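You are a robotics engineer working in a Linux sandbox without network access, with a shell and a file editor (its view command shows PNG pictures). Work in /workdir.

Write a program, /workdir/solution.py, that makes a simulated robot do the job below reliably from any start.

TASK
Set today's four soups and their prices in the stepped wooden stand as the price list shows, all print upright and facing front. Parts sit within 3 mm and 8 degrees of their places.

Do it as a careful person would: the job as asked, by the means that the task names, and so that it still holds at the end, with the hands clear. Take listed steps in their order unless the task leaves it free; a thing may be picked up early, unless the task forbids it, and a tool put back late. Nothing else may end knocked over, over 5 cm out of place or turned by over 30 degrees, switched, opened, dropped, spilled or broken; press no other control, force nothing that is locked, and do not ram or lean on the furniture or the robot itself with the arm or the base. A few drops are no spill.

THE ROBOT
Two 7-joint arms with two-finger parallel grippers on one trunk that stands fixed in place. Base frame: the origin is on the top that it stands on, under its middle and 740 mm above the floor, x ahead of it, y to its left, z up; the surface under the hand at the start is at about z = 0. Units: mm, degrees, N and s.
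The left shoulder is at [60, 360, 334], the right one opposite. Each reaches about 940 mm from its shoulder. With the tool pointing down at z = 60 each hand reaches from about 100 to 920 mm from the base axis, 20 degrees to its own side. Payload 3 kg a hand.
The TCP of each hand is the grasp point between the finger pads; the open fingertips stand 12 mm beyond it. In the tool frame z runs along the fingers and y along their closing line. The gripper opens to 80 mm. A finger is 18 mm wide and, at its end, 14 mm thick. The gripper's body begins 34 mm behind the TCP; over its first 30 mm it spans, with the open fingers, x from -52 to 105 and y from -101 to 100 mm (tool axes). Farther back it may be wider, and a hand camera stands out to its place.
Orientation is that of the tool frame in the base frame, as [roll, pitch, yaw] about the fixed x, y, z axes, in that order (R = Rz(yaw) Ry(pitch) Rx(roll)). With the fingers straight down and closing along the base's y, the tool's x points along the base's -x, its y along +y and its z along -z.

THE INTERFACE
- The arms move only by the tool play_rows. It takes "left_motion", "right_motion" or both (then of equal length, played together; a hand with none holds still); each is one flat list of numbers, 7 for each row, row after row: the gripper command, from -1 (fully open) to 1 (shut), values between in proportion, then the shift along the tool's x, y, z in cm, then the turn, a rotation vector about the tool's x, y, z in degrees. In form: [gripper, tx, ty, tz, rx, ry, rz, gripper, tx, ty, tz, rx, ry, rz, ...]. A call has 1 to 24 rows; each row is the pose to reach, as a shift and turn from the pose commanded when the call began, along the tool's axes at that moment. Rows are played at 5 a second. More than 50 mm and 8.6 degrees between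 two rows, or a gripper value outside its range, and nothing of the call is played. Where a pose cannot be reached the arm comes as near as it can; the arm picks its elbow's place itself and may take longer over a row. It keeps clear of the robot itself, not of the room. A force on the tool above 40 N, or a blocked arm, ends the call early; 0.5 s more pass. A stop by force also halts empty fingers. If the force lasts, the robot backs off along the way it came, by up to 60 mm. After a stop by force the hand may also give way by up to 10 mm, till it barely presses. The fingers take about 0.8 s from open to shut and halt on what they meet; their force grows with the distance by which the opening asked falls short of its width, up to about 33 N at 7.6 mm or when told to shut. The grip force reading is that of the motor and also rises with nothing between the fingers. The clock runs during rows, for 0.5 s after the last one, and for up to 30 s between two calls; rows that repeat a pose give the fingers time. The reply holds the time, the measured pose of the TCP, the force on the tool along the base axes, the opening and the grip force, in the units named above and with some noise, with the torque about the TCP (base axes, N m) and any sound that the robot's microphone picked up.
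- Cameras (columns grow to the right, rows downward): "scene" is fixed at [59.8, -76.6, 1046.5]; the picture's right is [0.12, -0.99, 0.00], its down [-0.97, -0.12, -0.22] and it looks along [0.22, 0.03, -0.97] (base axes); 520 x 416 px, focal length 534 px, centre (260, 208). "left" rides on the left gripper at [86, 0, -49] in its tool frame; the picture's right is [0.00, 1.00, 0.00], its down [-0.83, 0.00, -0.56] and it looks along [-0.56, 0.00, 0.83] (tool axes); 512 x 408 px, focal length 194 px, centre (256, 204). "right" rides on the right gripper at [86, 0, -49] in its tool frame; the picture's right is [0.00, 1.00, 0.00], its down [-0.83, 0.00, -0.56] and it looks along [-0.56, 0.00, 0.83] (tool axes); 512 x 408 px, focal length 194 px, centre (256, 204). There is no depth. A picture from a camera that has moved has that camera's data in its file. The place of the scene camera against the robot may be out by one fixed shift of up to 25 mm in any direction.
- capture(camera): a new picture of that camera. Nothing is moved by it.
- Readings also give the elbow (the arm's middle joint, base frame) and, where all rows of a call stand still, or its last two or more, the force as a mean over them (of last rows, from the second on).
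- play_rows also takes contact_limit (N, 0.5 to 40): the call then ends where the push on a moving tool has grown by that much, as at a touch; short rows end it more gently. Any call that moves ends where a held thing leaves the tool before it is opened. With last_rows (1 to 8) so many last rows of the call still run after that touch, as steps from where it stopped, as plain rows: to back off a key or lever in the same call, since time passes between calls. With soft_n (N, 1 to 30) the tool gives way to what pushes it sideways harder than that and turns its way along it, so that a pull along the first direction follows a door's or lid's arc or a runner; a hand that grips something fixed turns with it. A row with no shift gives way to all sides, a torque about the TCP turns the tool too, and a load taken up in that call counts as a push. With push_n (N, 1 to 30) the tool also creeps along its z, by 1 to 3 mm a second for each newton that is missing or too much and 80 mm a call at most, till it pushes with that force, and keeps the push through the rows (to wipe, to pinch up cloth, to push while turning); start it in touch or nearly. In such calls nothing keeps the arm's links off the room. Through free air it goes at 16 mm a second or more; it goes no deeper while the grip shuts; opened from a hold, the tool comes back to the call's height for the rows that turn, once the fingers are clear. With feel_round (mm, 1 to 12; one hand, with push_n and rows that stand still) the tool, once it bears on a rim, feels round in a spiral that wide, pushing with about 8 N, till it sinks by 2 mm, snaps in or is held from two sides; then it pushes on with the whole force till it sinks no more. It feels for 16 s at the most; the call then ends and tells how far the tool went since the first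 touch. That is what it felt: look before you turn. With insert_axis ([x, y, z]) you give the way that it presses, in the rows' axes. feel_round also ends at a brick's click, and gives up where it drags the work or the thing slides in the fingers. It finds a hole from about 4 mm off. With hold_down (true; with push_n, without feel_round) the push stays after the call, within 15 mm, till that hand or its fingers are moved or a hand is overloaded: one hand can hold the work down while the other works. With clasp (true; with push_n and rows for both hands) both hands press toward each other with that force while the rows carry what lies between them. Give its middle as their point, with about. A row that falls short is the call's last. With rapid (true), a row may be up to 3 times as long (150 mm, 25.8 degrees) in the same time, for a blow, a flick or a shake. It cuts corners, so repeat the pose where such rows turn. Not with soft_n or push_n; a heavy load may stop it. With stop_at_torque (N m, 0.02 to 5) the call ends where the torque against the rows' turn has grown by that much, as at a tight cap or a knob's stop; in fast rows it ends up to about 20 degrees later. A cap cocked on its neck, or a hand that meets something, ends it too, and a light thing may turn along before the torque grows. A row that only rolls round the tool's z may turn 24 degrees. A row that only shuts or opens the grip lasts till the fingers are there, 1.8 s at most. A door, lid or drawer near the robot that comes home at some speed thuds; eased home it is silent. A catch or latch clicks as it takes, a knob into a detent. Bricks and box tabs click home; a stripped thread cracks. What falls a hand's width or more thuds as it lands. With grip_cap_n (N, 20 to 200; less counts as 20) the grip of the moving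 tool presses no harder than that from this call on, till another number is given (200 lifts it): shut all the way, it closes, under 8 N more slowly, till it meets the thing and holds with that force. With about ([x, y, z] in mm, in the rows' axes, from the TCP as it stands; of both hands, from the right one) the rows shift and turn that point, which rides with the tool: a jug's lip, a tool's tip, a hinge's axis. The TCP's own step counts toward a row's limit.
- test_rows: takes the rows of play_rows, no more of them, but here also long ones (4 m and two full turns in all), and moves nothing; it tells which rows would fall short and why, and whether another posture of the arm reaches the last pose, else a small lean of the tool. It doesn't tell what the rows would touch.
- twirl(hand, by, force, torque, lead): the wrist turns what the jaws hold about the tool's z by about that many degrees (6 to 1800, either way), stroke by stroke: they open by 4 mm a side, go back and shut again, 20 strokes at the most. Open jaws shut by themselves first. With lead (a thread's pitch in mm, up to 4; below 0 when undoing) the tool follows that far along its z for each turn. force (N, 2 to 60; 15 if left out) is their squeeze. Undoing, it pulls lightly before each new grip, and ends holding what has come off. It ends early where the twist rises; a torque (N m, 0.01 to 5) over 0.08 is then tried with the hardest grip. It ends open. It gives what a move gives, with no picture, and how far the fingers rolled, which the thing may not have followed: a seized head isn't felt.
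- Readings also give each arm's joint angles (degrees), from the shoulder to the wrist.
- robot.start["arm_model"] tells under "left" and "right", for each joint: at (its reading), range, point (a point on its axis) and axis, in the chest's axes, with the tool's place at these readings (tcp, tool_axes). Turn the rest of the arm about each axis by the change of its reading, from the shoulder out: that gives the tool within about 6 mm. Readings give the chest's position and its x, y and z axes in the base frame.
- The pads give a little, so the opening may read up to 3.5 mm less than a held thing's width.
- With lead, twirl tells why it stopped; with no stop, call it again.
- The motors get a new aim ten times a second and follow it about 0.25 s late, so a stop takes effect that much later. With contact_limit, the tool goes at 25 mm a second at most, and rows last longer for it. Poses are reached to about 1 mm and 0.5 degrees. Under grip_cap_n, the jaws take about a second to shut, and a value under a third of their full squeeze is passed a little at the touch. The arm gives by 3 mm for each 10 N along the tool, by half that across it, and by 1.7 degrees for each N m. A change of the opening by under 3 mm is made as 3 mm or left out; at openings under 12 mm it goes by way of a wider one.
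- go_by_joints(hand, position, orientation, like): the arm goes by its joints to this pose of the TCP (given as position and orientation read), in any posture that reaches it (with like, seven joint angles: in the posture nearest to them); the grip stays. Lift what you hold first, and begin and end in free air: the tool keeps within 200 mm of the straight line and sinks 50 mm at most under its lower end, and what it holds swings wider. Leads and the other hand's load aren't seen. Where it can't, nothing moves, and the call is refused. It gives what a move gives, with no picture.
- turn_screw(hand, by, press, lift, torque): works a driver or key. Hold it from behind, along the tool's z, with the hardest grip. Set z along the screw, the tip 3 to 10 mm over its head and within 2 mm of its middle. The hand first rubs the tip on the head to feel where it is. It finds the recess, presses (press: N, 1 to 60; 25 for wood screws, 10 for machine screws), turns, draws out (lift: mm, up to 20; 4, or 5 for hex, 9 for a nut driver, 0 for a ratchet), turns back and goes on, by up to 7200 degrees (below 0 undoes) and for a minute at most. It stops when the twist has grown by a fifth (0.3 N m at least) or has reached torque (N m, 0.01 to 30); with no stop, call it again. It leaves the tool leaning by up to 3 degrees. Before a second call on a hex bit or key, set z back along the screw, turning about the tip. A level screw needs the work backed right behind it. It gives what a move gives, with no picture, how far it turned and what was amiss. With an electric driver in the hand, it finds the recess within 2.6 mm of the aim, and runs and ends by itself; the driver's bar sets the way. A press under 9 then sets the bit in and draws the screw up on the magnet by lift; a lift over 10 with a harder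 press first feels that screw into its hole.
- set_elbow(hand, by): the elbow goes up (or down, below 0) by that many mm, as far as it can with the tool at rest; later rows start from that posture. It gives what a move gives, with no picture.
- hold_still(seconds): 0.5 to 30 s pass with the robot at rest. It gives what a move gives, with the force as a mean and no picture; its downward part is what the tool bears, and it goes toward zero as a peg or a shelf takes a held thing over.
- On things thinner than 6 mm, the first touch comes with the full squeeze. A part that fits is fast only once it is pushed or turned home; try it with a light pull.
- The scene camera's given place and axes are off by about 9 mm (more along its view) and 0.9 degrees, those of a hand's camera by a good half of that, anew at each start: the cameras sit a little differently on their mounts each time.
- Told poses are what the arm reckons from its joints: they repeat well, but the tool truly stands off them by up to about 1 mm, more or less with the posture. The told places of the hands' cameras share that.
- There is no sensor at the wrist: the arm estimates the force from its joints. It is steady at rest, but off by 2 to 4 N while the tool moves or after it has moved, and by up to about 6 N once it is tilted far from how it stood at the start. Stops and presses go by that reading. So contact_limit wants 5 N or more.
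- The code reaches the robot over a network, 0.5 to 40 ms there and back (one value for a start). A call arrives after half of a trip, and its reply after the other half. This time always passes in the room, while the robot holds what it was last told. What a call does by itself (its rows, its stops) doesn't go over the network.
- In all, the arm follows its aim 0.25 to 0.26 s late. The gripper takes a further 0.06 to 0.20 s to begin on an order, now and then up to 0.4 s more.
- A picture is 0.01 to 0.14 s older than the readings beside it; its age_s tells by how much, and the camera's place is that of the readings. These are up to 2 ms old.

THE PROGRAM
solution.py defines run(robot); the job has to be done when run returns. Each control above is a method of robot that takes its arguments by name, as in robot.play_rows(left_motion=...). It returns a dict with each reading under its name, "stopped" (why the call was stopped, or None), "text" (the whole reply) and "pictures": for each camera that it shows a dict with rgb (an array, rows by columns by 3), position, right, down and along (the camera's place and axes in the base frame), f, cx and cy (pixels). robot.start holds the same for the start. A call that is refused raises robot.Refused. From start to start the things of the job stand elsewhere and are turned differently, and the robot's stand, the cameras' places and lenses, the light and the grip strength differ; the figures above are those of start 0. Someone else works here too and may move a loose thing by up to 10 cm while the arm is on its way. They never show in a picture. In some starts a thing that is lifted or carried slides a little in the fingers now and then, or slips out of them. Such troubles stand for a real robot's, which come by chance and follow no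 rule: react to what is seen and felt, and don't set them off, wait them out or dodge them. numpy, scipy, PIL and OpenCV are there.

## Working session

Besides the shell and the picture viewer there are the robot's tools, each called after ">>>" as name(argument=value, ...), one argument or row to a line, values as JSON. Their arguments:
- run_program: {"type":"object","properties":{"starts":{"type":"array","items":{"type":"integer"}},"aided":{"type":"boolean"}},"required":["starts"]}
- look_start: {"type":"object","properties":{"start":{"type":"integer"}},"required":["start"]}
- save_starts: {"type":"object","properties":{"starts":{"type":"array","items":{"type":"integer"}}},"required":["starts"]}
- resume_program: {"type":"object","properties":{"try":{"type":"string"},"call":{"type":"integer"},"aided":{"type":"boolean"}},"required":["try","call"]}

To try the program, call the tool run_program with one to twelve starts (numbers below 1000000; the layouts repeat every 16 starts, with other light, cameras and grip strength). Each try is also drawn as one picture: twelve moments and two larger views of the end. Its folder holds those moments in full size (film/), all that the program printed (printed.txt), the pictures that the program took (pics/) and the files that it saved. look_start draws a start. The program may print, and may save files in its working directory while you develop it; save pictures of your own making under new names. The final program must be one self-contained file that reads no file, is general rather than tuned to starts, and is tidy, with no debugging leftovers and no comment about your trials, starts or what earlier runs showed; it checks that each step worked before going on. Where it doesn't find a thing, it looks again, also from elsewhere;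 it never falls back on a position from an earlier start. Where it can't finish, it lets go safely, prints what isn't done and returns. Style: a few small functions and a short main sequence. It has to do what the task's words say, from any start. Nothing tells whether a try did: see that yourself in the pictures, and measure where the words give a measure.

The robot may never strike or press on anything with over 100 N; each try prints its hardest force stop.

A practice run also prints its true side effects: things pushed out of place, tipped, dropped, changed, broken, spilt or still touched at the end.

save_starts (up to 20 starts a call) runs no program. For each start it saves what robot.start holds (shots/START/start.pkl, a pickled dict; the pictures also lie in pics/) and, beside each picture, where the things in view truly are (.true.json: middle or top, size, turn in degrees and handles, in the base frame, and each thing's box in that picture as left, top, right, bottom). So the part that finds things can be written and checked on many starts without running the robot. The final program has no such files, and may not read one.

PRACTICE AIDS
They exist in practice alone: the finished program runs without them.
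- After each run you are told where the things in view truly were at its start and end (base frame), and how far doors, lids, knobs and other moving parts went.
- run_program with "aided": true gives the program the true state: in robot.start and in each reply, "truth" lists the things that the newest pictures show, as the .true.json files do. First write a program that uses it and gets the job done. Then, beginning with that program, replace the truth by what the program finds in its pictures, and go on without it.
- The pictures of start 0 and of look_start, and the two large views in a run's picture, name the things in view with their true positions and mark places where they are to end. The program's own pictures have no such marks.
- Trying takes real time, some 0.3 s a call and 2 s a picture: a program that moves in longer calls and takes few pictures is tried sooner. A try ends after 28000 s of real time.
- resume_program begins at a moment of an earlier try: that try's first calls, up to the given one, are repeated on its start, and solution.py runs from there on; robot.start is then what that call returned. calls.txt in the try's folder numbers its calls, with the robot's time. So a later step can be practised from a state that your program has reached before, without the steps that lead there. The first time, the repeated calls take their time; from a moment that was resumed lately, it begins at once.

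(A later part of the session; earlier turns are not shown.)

View /workdir/pics/t71.png

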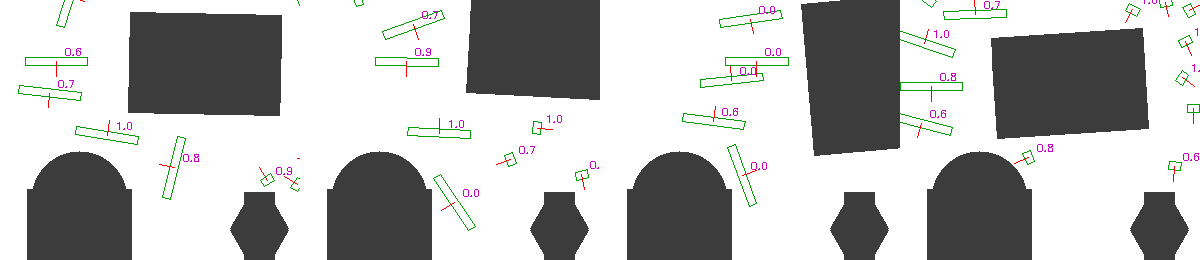

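```bash
cd /workdir; wc -l src/*.py
```

```text
  145 src/a_geo.py
  143 src/b_arm.py
  241 src/c_see.py
  120 src/d_stand.py
  146 src/e_parts.py
   99 src/f_world.py
  243 src/g_rig.py
  131 src/h_survey.py
  115 src/h_trays.py
  201 src/i_plan.py
  145 src/j_handle.py
  188 src/k_job.py
 1917 total
```

```bash
cd /workdir; cat src/a_geo.py src/b_arm.py
```

```text
"""Sets the day's soups and prices in the stepped stand as the price list shows.

Lengths are in mm, angles in degrees, poses are 4 x 4 matrices in the base frame.
The frame of a part has x along its print, -y out of its front and z out of its top.
"""
import contextlib
import copy
import functools
import itertools
import warnings
from types import SimpleNamespace

import cv2
import numpy as np
from scipy import ndimage
from scipy.optimize import linear_sum_assignment
from scipy.spatial.transform import Rotation


class Trouble(Exception):
    """A step did not work out."""


class Misfit(Trouble):
    """A hand found things otherwise than expected."""


class NoWay(Trouble):
    """An arm cannot get somewhere; nothing was touched."""


# ------------------------------------------------------------------ geometry

def turn(axis, degrees):
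    """Poses turned about the coordinate axis 0, 1 or 2."""
    a = np.radians(np.asarray(degrees, float))
    i, j = (axis + 1) % 3, (axis + 2) % 3
    t = np.tile(np.eye(4), a.shape + (1, 1))
    t[..., i, i] = t[..., j, j] = np.cos(a)
    t[..., j, i], t[..., i, j] = np.sin(a), -np.sin(a)
    return t


def shift(x=0.0, y=0.0, z=0.0):
    t = np.eye(4)
    t[:3, 3] = x, y, z
    return t


def pose(position, axes):
    t = shift(*position)
    t[:3, :3] = axes
    return t


def twist(v):
    """The poses for shifts v[..., :3] and rotation vectors v[..., 3:]."""
    t = np.tile(np.eye(4), v.shape[:-1] + (1, 1))
    t[..., :3, 3], t[..., :3, :3] = v[..., :3], Rotation.from_rotvec(v[..., 3:], degrees=True).as_matrix()
    return t


def between(a, b):
    """The shift and rotation vector that lead from pose a to pose b, in the axes of a."""
    t = inverse(a) @ b
    return np.r_[t[:3, 3], Rotation.from_matrix(t[:3, :3]).as_rotvec(degrees=True)]


def aligned(where, direction, pivot):
    """A pose turned about a point until the nearest of its axes lies along a direction."""
    cosines = direction @ where[:3, :3]
    axis = np.abs(cosines).argmax()
    lean = Rotation.align_vectors(direction * np.sign(cosines[axis]), where[:3, axis])[0]
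    return pose(pivot, lean.as_matrix()) @ shift(*-pivot) @ where


def grid(*values):
    """All combinations of these values, one in each row."""
    return np.array(list(itertools.product(*values)), float)


def apply(t, points):
    return np.asarray(points, float) @ t[..., :3, :3].swapaxes(-1, -2) + (t[:3, 3] if t.ndim == 2 else t[..., None, :3, 3])


def unit(v):
    return v / np.maximum(norm(v, axis=-1, keepdims=True), 1e-9)


def box(x, y, z, frame=np.eye(4)):
    """A box, as its middle's pose and its half sizes, from its three ranges in a frame."""
    ranges = np.array([x, y, z], float)
    return frame @ shift(*ranges.mean(1)), np.ptp(ranges, axis=1) / 2


def underside(poses, halves):
    """The heights of the lowest corners of boxes."""
    return poses[..., 2, 3] - (np.abs(poses[..., 2, :3]) * halves).sum(-1)


def stack(boxes):
    return np.array([b[0] for b in boxes]), np.array([b[1] for b in boxes])


def point_gaps(points, poses, halves):
    """Signed distances from points (..., n, 3) to boxes (..., m): shape (..., n, m)."""
    offset = points[..., None, :, :] - poses[..., :, None, :3, 3]
    out = np.abs(offset @ poses[..., :3, :3]) - halves[:, None]
    return (norm(np.maximum(out, 0), axis=-1) + np.minimum(out.max(-1), 0)).swapaxes(-1, -2)


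def box_gaps(poses, halves, obstacles, far=30.0):
    """For each set of moving boxes (n, k) the least gap of each box to the obstacles, up to far."""
    where, size = obstacles
    gaps = np.full(poses.shape[:2], far)
    rough = point_gaps(poses[..., :3, 3], where, size) - norm(halves, axis=1)[:, None]
    n, k, m = np.nonzero(rough < far)
    a, b = poses[n, k, :3, :3].swapaxes(1, 2), where[m, :3, :3].swapaxes(1, 2)
    crossed = np.cross(a[:, :, None], b[:, None]).reshape(-1, 9, 3)
    crossed = np.where(norm(crossed, axis=2, keepdims=True) > 1e-3, unit(crossed), a[:, :1])
    axes = np.concatenate([a, b, crossed], 1)
    apart = np.abs(axes @ (poses[n, k, :3, 3] - where[m, :3, 3])[..., None])
    apart -= np.abs(axes @ a.swapaxes(1, 2)) @ halves[k, :, None] + np.abs(axes @ b.swapaxes(1, 2)) @ size[m, :, None]
    np.minimum.at(gaps, (n, k), apart.max(1)[:, 0])
    return gaps


def climb(poses, merit, reach, counts, random):
    """Improve poses by ever smaller random steps, going on with as many of the best as counts tell; best first."""
    merits = merit(poses)
    for count, scale in zip(counts, np.geomspace(1, 0.1, len(counts))):
        steps = random.normal(0, scale * np.array(reach), (900 // count, count, 6))
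        steps[0] = 0
        tries = poses[np.argsort(-merits)[:count]] @ twist(steps.reshape(-1, 6)).reshape(-1, count, 4, 4)
        merits = merit(tries.reshape(-1, 4, 4)).reshape(-1, count)
        poses, merits = tries[merits.argmax(0), np.arange(count)], merits.max(0)
    return poses[np.argsort(-merits)]


def first(items, count=None):
    return next(iter(items), None) if count is None else list(itertools.islice(items, count))


inverse, norm, UP = np.linalg.inv, np.linalg.norm, np.array([0, 0, 1.0])


# ------------------------------------------------------------------ the robot's body

JOINT_AXES = 2, 1, 2, 1, 2, 1, 2
UPPER_ARM, FOREARM, WRIST = np.array([82.5, 0, 316]), np.array([-82.5, 0, 384]), np.array([-88.0, 0, 207])
LINK_BALLS = np.array([  # joint, middle, radius
    (0, 0, -62, 0, 64), (0, 0, 62, 0, 64), (2, 0, 0, 100, 64), (2, 0, 0, 170, 62), (2, 0, 0, 235, 62),
    (2, 45, 35, 285, 60), (3, 0, 52, 0, 60), (3, 0, -52, 0, 60), (3, -50, -30, 40, 60), (3, -82, 0, 100, 60),
    (3, -82, 0, 160, 60), (4, 0, 35, -170, 52), (4, 0, 72, -120, 40), (4, 0, 80, -65, 42), (4, 0, 70, 0, 56),
    (4, 0, 5, 0, 56), (5, -88, 0, -30, 52), (5, -88, 0, 20, 52), (6, 0, 0, 65, 50)], float)
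UPPER_BALLS, FORE_BALLS, WRIST_BALLS = slice(0, 5), slice(9, 14), slice(14, None)
FOOT_BALLS = np.array([(0, 0, -325, 77), (0, 0, -270, 73), (0, 0, -205, 66), (0, 0, -140, 62), (0, 0, -75, 68)], float)
BASE_RADIUS = 96.0  # nothing can pass nearer than this to the axis of an arm's base
MAST_BALLS = np.array([(-0.205 * (z - 100), 0, z, 24) for z in range(120, 850, 30)]
                      + [(-130, 0, z, 110) for z in (940, 1040)], float)
MAST_BOXES = [box((-115, 74), (-30, 30), (80, 114)), box((-38, 38), (-38, 38), (0, 90))] \
    + [box((-51, 51), (-28, 28), (0, 52), turn(2, a)) for a in (0, 60, 120)]
UNTWISTED = np.array([180, 180, 90, 180, 85, 180, 360])  # go_by_joints may find no way out of postures beyond this
TIP = 12.0
FINGERS, HAND_BOXES = 4, 10  # how many boxes stand for the fingers, and for the whole hand


@functools.cache
def hand_boxes(opening):
    """The gripper and its camera in the tool frame."""
    inner = opening / 2
    tips = [box((-9, 9), (s * inner, s * (inner + 14)), (-12, TIP)) for s in (-1, 1)]
    roots = [box((-11, 11), (s * (inner + 4), s * (inner + 27)), (-36, -12)) for s in (-1, 1)]
    return tips + roots + [box((-22, 22), (-102, 102), (-60, -34)), box((-31, 31), (-102, 102), (-125, -55)),
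                           box((-54, -25), (-24, 24), (-90, -45)), box((25, 70), (-10, 10), (-104, -68)),
                           box((64, 110), (-17, 17), (-90, -44)), box((-60, 60), (-90, 90), (-165, -115))]


def told_tool(reading, name):
    axes = Rotation.from_euler("xyz", reading[name + "_orientation"], degrees=True).as_matrix()
    return pose(reading[name + "_position"], axes)


def told_camera(shot):
    axes = np.array([shot["right"], shot["down"], shot["along"]], float).T
    return pose(shot["position"], Rotation.from_matrix(axes).as_matrix())


class Arm:
    """Kinematics of one arm, and the state of its hand."""

    def __init__(self, name, start):
        model = start["arm_model"][name]
        mirror = np.sign(model["axis"][0][2])
        self.name = name
        self.shoulder = np.add(model["point"][0], start["chest position"])
        self.signs = np.array([mirror, 1] * 3 + [mirror])
        self.low, self.high = np.clip(np.transpose(model["range"]), -UNTWISTED, UNTWISTED)
        self.rest = np.array([0, -38, 0, 62, 0, 100, 0.0])
        self.foot_balls = FOOT_BALLS + np.r_[self.shoulder, 0]
        self.base_balls = grid(*self.shoulder[:2, None], range(0, 250, 30), [BASE_RADIUS])
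        foot = shift(*self.shoulder[:2])
        self.foot_boxes = [box((-160, 20), (-104, 104), (0, 20), foot), box((-150, 5), (-82, 82), (0, 115), foot)]
        shot = start["pictures"][name]
        self.mount = inverse(told_tool(start, name)) @ told_camera(shot)
        self.focal, self.mount_error, self.red_gain = shot["f"], np.eye(4), None
        self.opening, self.command, self.load = 80.0, -1.0, None
        self.lookouts, self.lookout_tools = self.downward_postures()

    def hand(self):
        """The boxes around the hand and what it holds, in the tool frame."""
        return hand_boxes(self.opening) + ([(self.load.in_hand, self.load.part.half)] if self.load else [])

    def frames(self, q):
        """The poses after each joint and of the tool, for postures (n, 7): shape (n, 8, 4, 4)."""
        steps = self.shoulder, (0, 0, 0), (0, 0, 0), UPPER_ARM, FOREARM, (0, 0, 0), (WRIST[0], 0, 0)
        out = [np.eye(4)]
        for step, axis, angle in zip(steps, JOINT_AXES, (np.atleast_2d(q) * self.signs).T):
            out.append(out[-1] @ shift(*step) @ turn(axis, angle))
        return np.stack(out[1:] + [out[-1] @ shift(z=WRIST[2])], 1)

    def tool(self, q):
        return self.frames(q)[0, -1]

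    def balls(self, frames):
        links = frames[:, LINK_BALLS[:, 0].astype(int)]
        return (links[..., :3, :3] @ LINK_BALLS[:, 1:4, None])[..., 0] + links[..., :3, 3]

    def slack(self, q):
        return np.minimum(q - self.low, self.high - q)

    def postures(self, tool, step=4.0):
        """All postures that give this tool pose, sampled along the last joint."""
        q7 = np.repeat(np.arange(self.low[6], self.high[6], step) * self.signs[6], 2)
        r6 = (tool @ turn(2, -q7))[:, :3, :3]
        wrist = tool[:3, 3] - r6 @ WRIST - self.shoulder
        a, b = norm(UPPER_ARM), norm(FOREARM)
        bend = np.arctan2(*UPPER_ARM[::2]) - np.arctan2(*FOREARM[::2])
        with np.errstate(invalid="ignore"):
            q4 = np.degrees(bend + np.arccos(((wrist ** 2).sum(1) - a * a - b * b) / (2 * a * b)))
            in4, in6 = turn(1, -q4)[:, :3, :3] @ UPPER_ARM + FOREARM, (wrist[:, None] @ r6)[:, 0]
            q5 = np.degrees(np.arcsin(-in6[:, 1] / in4[:, 0]))
            q5[1::2] = 180 - q5[1::2]
            q6 = np.degrees(np.arctan2(in4[:, 0] * np.cos(np.radians(q5)), in4[:, 2]) - np.arctan2(in6[:, 0], in6[:, 2]))
            r3 = r6 @ (turn(1, -q6) @ turn(2, -q5) @ turn(1, -q4))[:, :3, :3]
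            q1, q2, q3 = np.degrees([np.arctan2(r3[:, 1, 2], r3[:, 0, 2]), np.arccos(r3[:, 2, 2]),
                                     np.arctan2(r3[:, 2, 1], -r3[:, 2, 0])])
            q = np.r_[np.c_[q1, q2, q3, q4, q5, q6, q7], np.c_[q1 + 180, -q2, q3 + 180, q4, q5, q6, q7]] * self.signs
            q = (q - self.low) % 360 + self.low
            return q[self.slack(q).min(1) > 0]

    def follow(self, q, *tools):
        """The postures through which straight moves of the tool lead, or None where they can't."""
        path, goals = [np.array(q, float)], []
        for begin, end in zip((self.tool(q),) + tools, tools):
            way = between(begin, end)
            goals += [begin @ twist(way * part) for part in np.linspace(0, 1, 2 + int(max(norm(way[:3]) / 30, norm(way[3:]) / 8)))[1:]]
        for goal in goals:
            for _ in range(3):
                frames = self.frames(q)[0]
                axes = frames[np.arange(7), :3, JOINT_AXES] * self.signs[:, None]
                jacobian = np.c_[np.radians(np.cross(axes, frames[7, :3, 3] - frames[:7, :3, 3])), axes].T
                error = (between(frames[7], goal).reshape(2, 3) @ frames[7, :3, :3].T).ravel()
                q = q + jacobian.T @ np.linalg.solve(jacobian @ jacobian.T + 1e-3 * np.eye(6), error)
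            if self.slack(q).min() < 1 or np.abs(error).max() > 0.5 or np.abs(q - path[-1]).max() > 30:
                return None
            path.append(q)

    def strain(self, q):
        """How awkward postures are."""
        near_end = (np.maximum(18 - self.slack(q), 0) ** 2).sum(-1) / 4
        return near_end + np.abs(q) @ [0.15, 0.15, 0.25, 0, 0.35, 0, 0] + 2 * np.maximum(60 - q[..., 3], 0)

    def downward_postures(self):
        """Many postures with the hand over the table, to choose viewpoints from, and their tool poses."""
        random = np.random.default_rng(0)
        q = random.uniform([-75, -55, -35, 35, -45, -45, -195], [140, 75, 35, 168, 45, 45, 105], (260000, 7))
        q[:, 5] += 180 - q[:, 1] - q[:, 3]
        q = q[self.slack(q).min(1) > 5]
        tools = np.concatenate([self.frames(some)[:, -1] for some in np.array_split(q, 20)])
        x, y, z = tools[:, :3, 3].T
        keep = (x > -80) & (x < 640) & (np.abs(y) < 680) & (z > 85) & (z < 520) & (random.uniform(size=len(q)) < (200 / z) ** 2)
        return q[keep], tools[keep]

    def give_up_lookouts_near(self, q):
        keep = norm(self.lookout_tools[:, :3, 3] - self.tool(q)[:3, 3], axis=1) > 50
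        self.lookouts, self.lookout_tools = self.lookouts[keep], self.lookout_tools[keep]
```

```bash
cd /workdir; cat src/c_see.py src/d_stand.py
```

```text
# ------------------------------------------------------------------ seeing

TABLE_GREEN = 0.085  # the table's greenness once the colour cast is taken out
CELL, CHART_CORNER, CHART_SIZE = 2.0, np.array([-100.0, -800]), (450, 800)
CELLS = np.stack(np.meshgrid(*map(np.arange, CHART_SIZE)), -1) * CELL + CHART_CORNER


def greenness(red, green):
    return (green - red) / (green + red + 30)


def red_gain(red, green):
    """The factor on red that takes the colour cast out of a picture that mostly shows the table."""
    hue = greenness(red, green)
    table = np.abs(hue - np.percentile(hue[(hue > 0.04) & (hue < 0.16)], 70)) < 0.02
    red, green = np.median(red[table]), np.median(green[table])
    return float((green - TABLE_GREEN * (green + 30)) / (red * (1 + TABLE_GREEN)))


def blur(image, sigma):
    return cv2.GaussianBlur(np.asarray(image, np.float32), (0, 0), sigma)


class View:
    """A picture of a hand camera; balls are the parts of the robot that may stand in it."""

    def __init__(self, shot, arm, tool, balls):
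        self.told, self.arm, self.tool, self.balls = told_camera(shot), arm, tool, balls
        self.hand = [(tool @ where, half + 2) for where, half in hand_boxes(arm.opening)[:FINGERS + 2]]
        self.load = [(tool @ where, half + 3) for where, half in arm.hand()[HAND_BOXES:]]
        self.focal, self.centre = shot["f"], np.array([shot["cx"], shot["cy"]]) - 0.5
        self.size = np.array(shot["rgb"].shape[1::-1])
        red, green, blue = cv2.split(blur(shot["rgb"], 0.5))
        arm.red_gain = arm.red_gain or red_gain(red, green)
        self.green = greenness(red * arm.red_gain, green) / TABLE_GREEN
        self.grey = (red + green + blue) / 3
        self.grey /= self.grey.mean()
        plain = (np.abs(self.green - 1.1) < 0.4) & (self.grey > 0.42)
        self.shade = self.grey * (blur(plain, 9) + 1e-3) / (blur(self.grey * plain, 9) + 1e-3)
        self.table = np.min([self.green, 1.5 * self.shade - 0.3, 2 - 15 * greenness(green, blue)], 0)
        self.table[self.doubtful() | (blur(self.green > 1.9, 2) > 0.03)] = 0

    @property
    def camera(self):
        return self.told @ self.arm.mount_error

    def project(self, points, camera=None):
        local = apply(inverse(self.camera if camera is None else camera), points)
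        return self.centre + self.focal * local[..., :2] / np.maximum(local[..., 2:], 1e-3)

    def sample(self, image, pixels):
        return ndimage.map_coordinates(image, [pixels[..., 1], pixels[..., 0]], order=1)

    def sees(self, points, boxes=()):
        """Which points lie in the picture and are hidden neither by the robot nor by these boxes."""
        pixels = self.project(points)
        seen = ((pixels > 3) & (pixels < self.size - 4)).all(-1)
        seen[seen] = ~hidden(self.camera[:3, 3], points[seen], self.hand + list(boxes), self.balls)
        return seen

    def sharpness(self, corners, boxes):
        """How finely the picture shows these rectangles; 0 for those that are partly hidden."""
        sharp = sharpness(self.camera[None], self.focal, corners, self.size[1] / 2)[0]
        return sharp * self.sees(probes(corners), boxes).all(1)

    def rays(self, step):
        """The lines of sight through squares of step pixels, each as far as a depth of 1 mm."""
        pixels = np.stack(np.meshgrid(*[np.arange((step - 1) / 2, size, step) for size in self.size]), -1)
        return np.dstack([(pixels - self.centre) / self.focal, np.ones(pixels.shape[:2])]) @ self.camera[:3, :3].T

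    def depths(self, boxes):
        """For each pixel the depth of the nearest of these boxes."""
        depths = np.array([ray_lengths(self.camera[:3, 3], row, boxes) for row in self.rays(2)])
        return cv2.resize(depths, self.size.tolist(), interpolation=cv2.INTER_NEAREST)

    def doubtful(self):
        """The pixels that may show the robot, or show the table too coarsely."""
        eye = self.camera[:3, 3]
        ends = eye + 650 * self.rays(4)
        hand, body = (hidden(eye, ends.reshape(-1, 3), *screens).reshape(ends.shape[:2])
                      for screens in ((self.hand + self.load,), (MAST_BOXES, self.balls)))
        mask = cv2.dilate(np.uint8(hand), np.ones((7, 7))) | body | (ends[..., 2] > 0) | (unit(ends - eye)[..., 2] > -0.4)
        return cv2.resize(mask, self.size.tolist(), interpolation=cv2.INTER_NEAREST) > 0

    def flattened(self, image, plane, corner, step, size):
        """An image as it appears on the x-y plane of a pose, in a grid from a corner on."""
        lens = np.array([[self.focal, 0, self.centre[0]], [0, self.focal, self.centre[1]], [0, 0, 1]])
        raster = np.array([[step, 0, corner[0]], [0, step, corner[1]], [0, 0, 0], [0, 0, 1]])
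        return cv2.warpPerspective(image, lens @ (inverse(self.camera) @ plane)[:3] @ raster, size,
                                   flags=cv2.INTER_LINEAR | cv2.WARP_INVERSE_MAP)

    def chart(self, image, height):
        return self.flattened(np.float32(image), shift(z=height), CHART_CORNER, CELL, CHART_SIZE)

    def patch(self, face, half):
        """The grey picture of a rectangle, at two pixels a millimetre."""
        return self.flattened(self.grey, face, 0.25 - np.array(half), 0.5, (int(4 * half[0]), int(4 * half[1])))


def ray_lengths(eye, rays, boxes):
    """After how many of its own lengths each ray from the eye meets a box."""
    poses, halves = stack(boxes)
    begin, along = (eye - poses[:, None, :3, 3]) @ poses[:, :3, :3], rays @ poses[:, :3, :3] + 1e-9
    a, b = (-halves[:, None] - begin) / along, (halves[:, None] - begin) / along
    enter, leave = np.minimum(a, b).max(2), np.maximum(a, b).min(2)
    return np.where((enter < leave) & (enter > 0), enter, np.inf).min(0)


def hidden(eye, points, boxes, balls=()):
    """Which points are hidden from the eye by boxes or balls."""
    rays = points - eye
    blocked = ray_lengths(eye, rays, boxes) < 1 - 1.5 / norm(rays, axis=1)
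    if len(balls):
        ahead = unit(rays) @ (balls[:, :3] - eye).T
        aside = ((balls[:, :3] - eye) ** 2).sum(1) - ahead ** 2
        blocked |= ((aside < balls[:, 3] ** 2) & (ahead > 0) & (ahead < norm(rays, axis=1)[:, None])).any(1)
    return blocked


def find_rectangles(chart, half, yaw_step, least, margins=(1.5, 8)):
    """Yields the level poses at which a rectangle is filled in a chart while its rim is not, best first."""
    reach = int((norm(half) + margins[1]) / CELL)
    spots = (np.stack(np.meshgrid(*[np.arange(-reach, reach + 1)] * 2), -1) * CELL)
    scores, yaws = np.zeros(chart.shape, np.float32), np.zeros(chart.shape)
    for yaw in np.arange(0, 180, yaw_step):
        out = (np.abs(spots @ turn(2, yaw)[:2, :2]) - half).max(-1)
        inside, rim = out < -1, (out > margins[0]) & (out < margins[1])
        score = cv2.filter2D(chart, -1, inside / inside.sum() - rim / rim.sum(), borderType=cv2.BORDER_CONSTANT)
        yaws[score > scores], scores = yaw, np.maximum(score, scores)
    while scores.max() > least:
        best = np.unravel_index(scores.argmax(), scores.shape)
        found = shift(*CELLS[best]) @ turn(2, yaws[best])
        yield found, scores[best]
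        scores[covered([(found, np.array(half))], 7)] = 0


def covered(boxes, margin):
    """The cells of a chart under these boxes."""
    mask = np.zeros(CHART_SIZE[::-1], np.uint8)
    for where, half in boxes:
        half = np.r_[half + margin, 0][:3]
        corners = apply(where, half * grid(*[(-1, 1)] * 3))[:, :2]
        cv2.fillConvexPoly(mask, cv2.convexHull(np.int32((corners - CHART_CORNER) / CELL + 0.5)), 1)
    return mask > 0


def outline(corners, spacing, inset=2.0):
    """Points along a line of corners, each with its direction: shape (n, 2, 3)."""
    corners, out = np.array(corners, float), []
    for a, b in zip(corners[:-1], corners[1:]):
        length = norm(b - a)
        out += [(a + unit(b - a) * s, unit(b - a)) for s in np.linspace(inset, length - inset, 1 + int(length / spacing))]
    return np.array(out)


def rectangle(x, y, z, spacing):
    """The outline of a level rectangle, anticlockwise seen from above."""
    return outline([(x[i], y[j], z) for i, j in ((0, 0), (1, 0), (1, 1), (0, 1), (0, 0))], spacing)


def find_edges(view, image, edges, reach, least):
    """Search across model edges for a rise of the image to their left; gives pixels, normals and which were found."""
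    pixels = view.project(edges[:, 0])
    along = unit(view.project(edges[:, 0] + 0.5 * edges[:, 1]) - pixels)
    normals = np.c_[along[:, 1], -along[:, 0]]
    steps = np.arange(-reach - 1, reach + 1.01, 0.5)
    lines = pixels[:, None] + steps[:, None] * normals[:, None]
    profile = np.mean([view.sample(image, lines + s * along[:, None]) for s in (-1, 0, 1)], 0)
    rise, steps = (profile[:, 2:] - profile[:, :-2]), steps[1:-1]
    peaks = (rise[:, 1:-1] >= rise[:, :-2]) & (rise[:, 1:-1] > rise[:, 2:]) & (rise[:, 1:-1] > least)
    best = 1 + (peaks * np.sqrt(np.abs(rise[:, 1:-1])) * np.exp(-(steps[1:-1] / reach) ** 2)).argmax(1)
    a, b, c = (rise[np.arange(len(best)), best + k] for k in (-1, 0, 1))
    offset = steps[best] + 0.25 * np.clip((a - c) / np.minimum(a - 2 * b + c, -1e-9), -1, 1)
    return pixels + offset[:, None] * normals, normals, peaks.any(1)


def fit(where, spread, views, model, reaches, arms=()):
    """Fit a pose, and the camera mounts of these arms, to the edges in the views.

    spread tells how far each of the pose's six freedoms may be off. model(view, pose) lists the visible edges
    as (image, edges in the thing's frame, least rise). Gives the pose and the share of edges that agree with it.
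    """
    spread = np.r_[np.maximum(spread, 1e-4), np.tile([5, 5, 5, 0.6, 0.6, 0.6], len(arms))]
    x = np.r_[np.zeros(6), *[between(np.eye(4), arm.mount_error) for arm in arms]]

    def misses(x, matches):
        mounts = {arm: twist(x[6 * i + 6:6 * i + 12]) for i, arm in enumerate(arms)}
        placed = where @ twist(x[:6])
        return np.concatenate([((view.project(apply(placed, points), view.told @ mounts.get(view.arm, view.arm.mount_error))
                                 - pixels) * normals).sum(1) for view, points, pixels, normals in matches])

    for reach in reaches:
        placed, matches, count = where @ twist(x[:6]), [], 0
        for view in views:
            zoom = np.clip(view.focal / apply(inverse(view.camera), placed[:3, 3])[2], 1, 2)
            for image, edges, least in model(view, placed):
                if len(edges):
                    moved = np.stack([apply(placed, edges[:, 0]), edges[:, 1] @ placed[:3, :3].T], 1)
                    pixels, normals, found = find_edges(view, image, moved, round(reach * zoom), least)
                    matches.append((view, edges[found, 0], pixels[found], normals[found] / zoom))
                    count += len(edges)
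        if sum(len(match[1]) for match in matches) < 6:
            return placed, 0.0
        miss = misses(x, matches)
        slopes = np.array([(misses(x + 0.01 * e, matches) - miss) / 0.01 for e in np.eye(len(x))]).T
        step = np.zeros(len(x))
        for scale in np.geomspace(reach, max(reach / 5, 0.4), 6):
            weights = 1 / (1 + ((miss + slopes @ step) / scale) ** 2) ** 2
            step = -np.linalg.solve(slopes.T * weights @ slopes + np.diag(spread ** -2),
                                    slopes.T * weights @ miss + x / spread ** 2)
        x += step
        for i, arm in enumerate(arms):
            arm.mount_error = twist(x[6 * i + 6:6 * i + 12])
    return where @ twist(x[:6]), (np.abs(miss + slopes @ step) < 1).sum() / count


def rectangles(frames, half):
    """The corners of rectangles in the x-y planes of these poses."""
    return apply(frames, np.array([(-1, -1, 0), (1, -1, 0), (1, 1, 0), (-1, 1, 0)]) * np.r_[half, 0])


def probes(corners):
    """Points spread over rectangles (m, 4, 3)."""
    return np.concatenate([corners, (corners + np.roll(corners, 1, 1)) / 2, corners.mean(1, keepdims=True)], 1)


def sharpness(cameras, focal, corners, lowest):
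    """Pixels a millimetre, in their worst direction, on rectangles (m, 4, 3) for cameras (n, 4, 4).

    It is 0 for those that face away, leave the picture or reach below the row lowest, counted from its middle.
    """
    local = (corners.reshape(-1, 3) - cameras[:, None, :3, 3]) @ cameras[:, :3, :3]
    pixels = (focal * local[..., :2] / np.maximum(local[..., 2:], 1e-3)).reshape(len(cameras), -1, 4, 2)
    inside = ((pixels > (-243, -191)) & (pixels < (243, lowest))).all((2, 3))
    u, v = [(pixels[:, :, a] + pixels[:, :, 2] - pixels[:, :, 0] - pixels[:, :, b])
            / (2 * norm(corners[:, a] - corners[:, 0], axis=1)[:, None]) for a, b in ((1, 3), (3, 1))]
    area = u[..., 1] * v[..., 0] - u[..., 0] * v[..., 1]
    total = (u ** 2 + v ** 2).sum(-1) / 2 + 1e-9
    return inside * np.maximum(area, 0) / np.sqrt(total + np.sqrt(np.maximum(total ** 2 - area ** 2, 0)))


# ------------------------------------------------------------------ the stand and the price list

BLOCK, BAR = np.array([12.0, 8, 18]), np.array([62.5, 8, 18])  # half sizes
STAND_HALF, POCKET_DEPTH = np.array([151.0, 100]), 9.0
STEP_FRONTS, STEP_TOPS = np.array([-100.0, -50, 0, 50]), np.array([22.0, 42, 62, 82])
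POCKET_X, POCKET_Y = (-78.8, 25.0, 55.0, 97.9, 127.9), STEP_FRONTS + 17.1
POCKET_RIMS = [(63.5, 9.0, 0.0)] + [(12.7, 8.7, 1.2)] * 4  # half sizes, and the depth of the chamfer
STEP_EDGES = np.concatenate([rectangle((-151.5, 151.5), (y - 0.4, y + 50.4), z, 8) for y, z in zip(STEP_FRONTS, STEP_TOPS)])
POCKET_EDGES = np.concatenate([rectangle((x - a, x + a), (y + b, y - b), z - chamfer, 5)
                               for y, z in zip(POCKET_Y, STEP_TOPS) for x, (a, b, chamfer) in zip(POCKET_X, POCKET_RIMS)])
LIST_LEAN = 60.0  # the list's frame lies in its plane, at the table, with y up the sheet
LINE_Y, FIELD_X = (55.6, 106.7, 157.8, 209.0), (-103.7, 32.7, 71.8, 128.6, 168.0)
LINE_EDGES = rectangle((-198.5, 198.5), (LINE_Y[0] - 24, LINE_Y[-1] + 24), 0, 8)
HEADING_EDGES = rectangle((-198.5, 198.5), (257, 300), 0, 12)


def stand_boxes(stand):
    return [box((-STAND_HALF[0], STAND_HALF[0]), (y, STAND_HALF[1]), (0, z), stand) for y, z in zip(STEP_FRONTS, STEP_TOPS)]


def stand_solids(stand):
    """The stand in more detail, with a groove for each row of pockets."""
    return [box((-STAND_HALF[0], STAND_HALF[0]), (y + front, y + back), (0, z - depth), stand)
            for y, z in zip(STEP_FRONTS, STEP_TOPS) for front, back, depth in ((0, 8, 0), (0, 50, POCKET_DEPTH), (26, 50, 0))]


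def stand_model(things=(), pockets=True):
    """The stand's edges for fit(): its outline against the table and the pockets' rims."""
    def model(view, stand):
        steps, eye = stand_boxes(stand), view.camera[:3, 3]
        screens = steps + list(things) + MAST_BOXES + view.load
        beside = apply(stand, STEP_EDGES[:, 0] + 3 * np.cross(STEP_EDGES[:, 1], [0, 0, 1]))
        behind = eye + (beside - eye) * eye[2] / (eye[2] - beside[:, 2:])
        free = view.sees(apply(stand, STEP_EDGES[:, 0]), screens) & ~hidden(eye, behind, steps)
        rims = view.sees(apply(shift(z=1.2) @ stand, POCKET_EDGES[:, 0]), screens) & pockets
        return [(-view.green, STEP_EDGES[free], 0.25), (view.grey, POCKET_EDGES[rims], 0.03)]
    return model


def find_stand(views, bare):
    """The pose of the stand, from where the views show wood and never the bare table."""
    wood = sum(view.chart(view.green < -0.8, 20) for view in views)
    wood /= sum(view.chart(view.grey > 0, 20) for view in views) + 1e-3
    for rough, _ in find_rectangles(np.minimum(2 * wood, 1 - bare), STAND_HALF, 4, 0.3, (12, 40)):
        fits = [fit(rough @ turn(2, flip), [20, 20, 0, 0, 0, 5], views, stand_model(pockets=False), [10, 7, 5, 3])[0]
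                for flip in range(0, 360, 90)]
        return max((fit(where, [5, 5, 0, 0, 0, 2], views, stand_model(), [3, 2]) for where in fits), key=lambda f: f[1])[0]


def list_model(view, board):
    """The list's edges for fit(): those of its orange lines and of its green heading."""
    return [(image, edges[view.sees(apply(board, edges[:, 0]))], 0.3)
            for image, edges in ((-view.green, LINE_EDGES), (view.green, HEADING_EDGES))]


def find_list(views):
    """The rough pose of the price list, from the colours of its heading, its lines and its margins."""
    places = np.array([shift(x, y) for x in range(380, 640, 8) for y in range(-350, 350, 10)])
    boards = (places[:, None] @ turn(2, np.arange(-110, -69, 4)) @ turn(0, LIST_LEAN)).reshape(-1, 4, 4)
    marks = [(2, 20, [(x, 278, 0) for x in (-190, -165, -140, 140, 165, 190)]),
             (-20, -0.8, [(x, y + 10, 0) for x in (-192, -14, 10, 100, 191) for y in LINE_Y]),
             (-0.7, 0.6, [(x, y, 0) for x in (-170, -100, -35, 72, 168) for y in LINE_Y[::3] + (20, 245)])]
    scores = sum(np.prod([view.sample(blur((view.green > low) & (view.green < high), 2), view.project(apply(boards, spots))).mean(1)
                          for low, high, spots in marks], 0) for view in views)
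    return boards[scores.argmax()] if scores.max() > 0.03 else None


def read_list(view, board):
    """The print that belongs in each pocket, by step and place; an orange field stays empty."""
    wanted = {}
    for (step, y), (place, x) in itertools.product(enumerate(LINE_Y), enumerate(FIELD_X)):
        field, half = board @ shift(x, y), (13, 17.5) if place else (80, 17.5)
        if np.median(view.flattened(view.green, field, -np.array(half), half[1] / 4, (6, 9))) > -0.7:
            wanted[step, place] = glyph(ink(view.patch(field, half)))
    return wanted


def is_name(patch):
    return patch.shape[1] > 2 * patch.shape[0]


def ink(patch):
    """How much each pixel stands out of its row: dark for a name, bright for a digit."""
    ground = cv2.morphologyEx(patch, cv2.MORPH_CLOSE if is_name(patch) else cv2.MORPH_OPEN, np.ones((1, 61)))
    return np.abs(patch - ground) / (ground if is_name(patch) else patch.max() + 0.15)


def extent(profile, gap):
    """The middle and the length of the longest stretch in which a profile is high, but for short gaps."""
    high = np.flatnonzero(profile >= 0.35 * np.percentile(profile, 95))
    run = max(np.split(high, np.flatnonzero(np.diff(high) > gap) + 1), key=len)
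    return (run[0] + run[-1]) / 2, run[-1] - run[0] + 1


def glyph(inked):
    """Print cut out by its own middle and size, so that prints of any size can be compared."""
    inked = np.maximum(inked - np.percentile(inked, 8, axis=0), 0)
    inked = np.float32(np.minimum(inked / (np.percentile(inked, 98) + 1e-6), 1))
    gaps = (20, 1) if is_name(inked) else (1, 1)
    middle, lengths = np.transpose([extent(np.percentile(inked, 92, axis=axis), gaps[axis]) for axis in (0, 1)])
    size, steps = ((160, 24), lengths / (144, 19)) if is_name(inked) else ((24, 32), lengths[[1, 1]] / 26)
    cut = np.c_[np.diag(steps), middle - steps * (np.array(size) - 1) / 2]
    return cv2.warpAffine(inked, cut, size, flags=cv2.INTER_LINEAR | cv2.WARP_INVERSE_MAP)


def likeness(a, b):
    """The correlation of two prints, once they are laid over each other and made equally sharp."""
    if a.shape != b.shape:
        return 0.0
    warp = np.eye(2, 3, dtype=np.float32)
    try:
        warp = cv2.findTransformECC(a, b, warp, cv2.MOTION_AFFINE, (cv2.TERM_CRITERIA_COUNT, 20, 0), None, 5)[1]
    except cv2.error:
        pass
    if np.abs(warp[:, :2] - np.eye(2)).max() < 0.27:
        b = cv2.warpAffine(b, warp, a.shape[::-1], flags=cv2.INTER_LINEAR | cv2.WARP_INVERSE_MAP)
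    return max(np.corrcoef(blur(a, one).ravel(), blur(b, other).ravel())[0, 1]
               for one, other in ((0.5, 0.5), (1, 0.5), (1.5, 0.5), (0.5, 1), (0.5, 1.5)))
```

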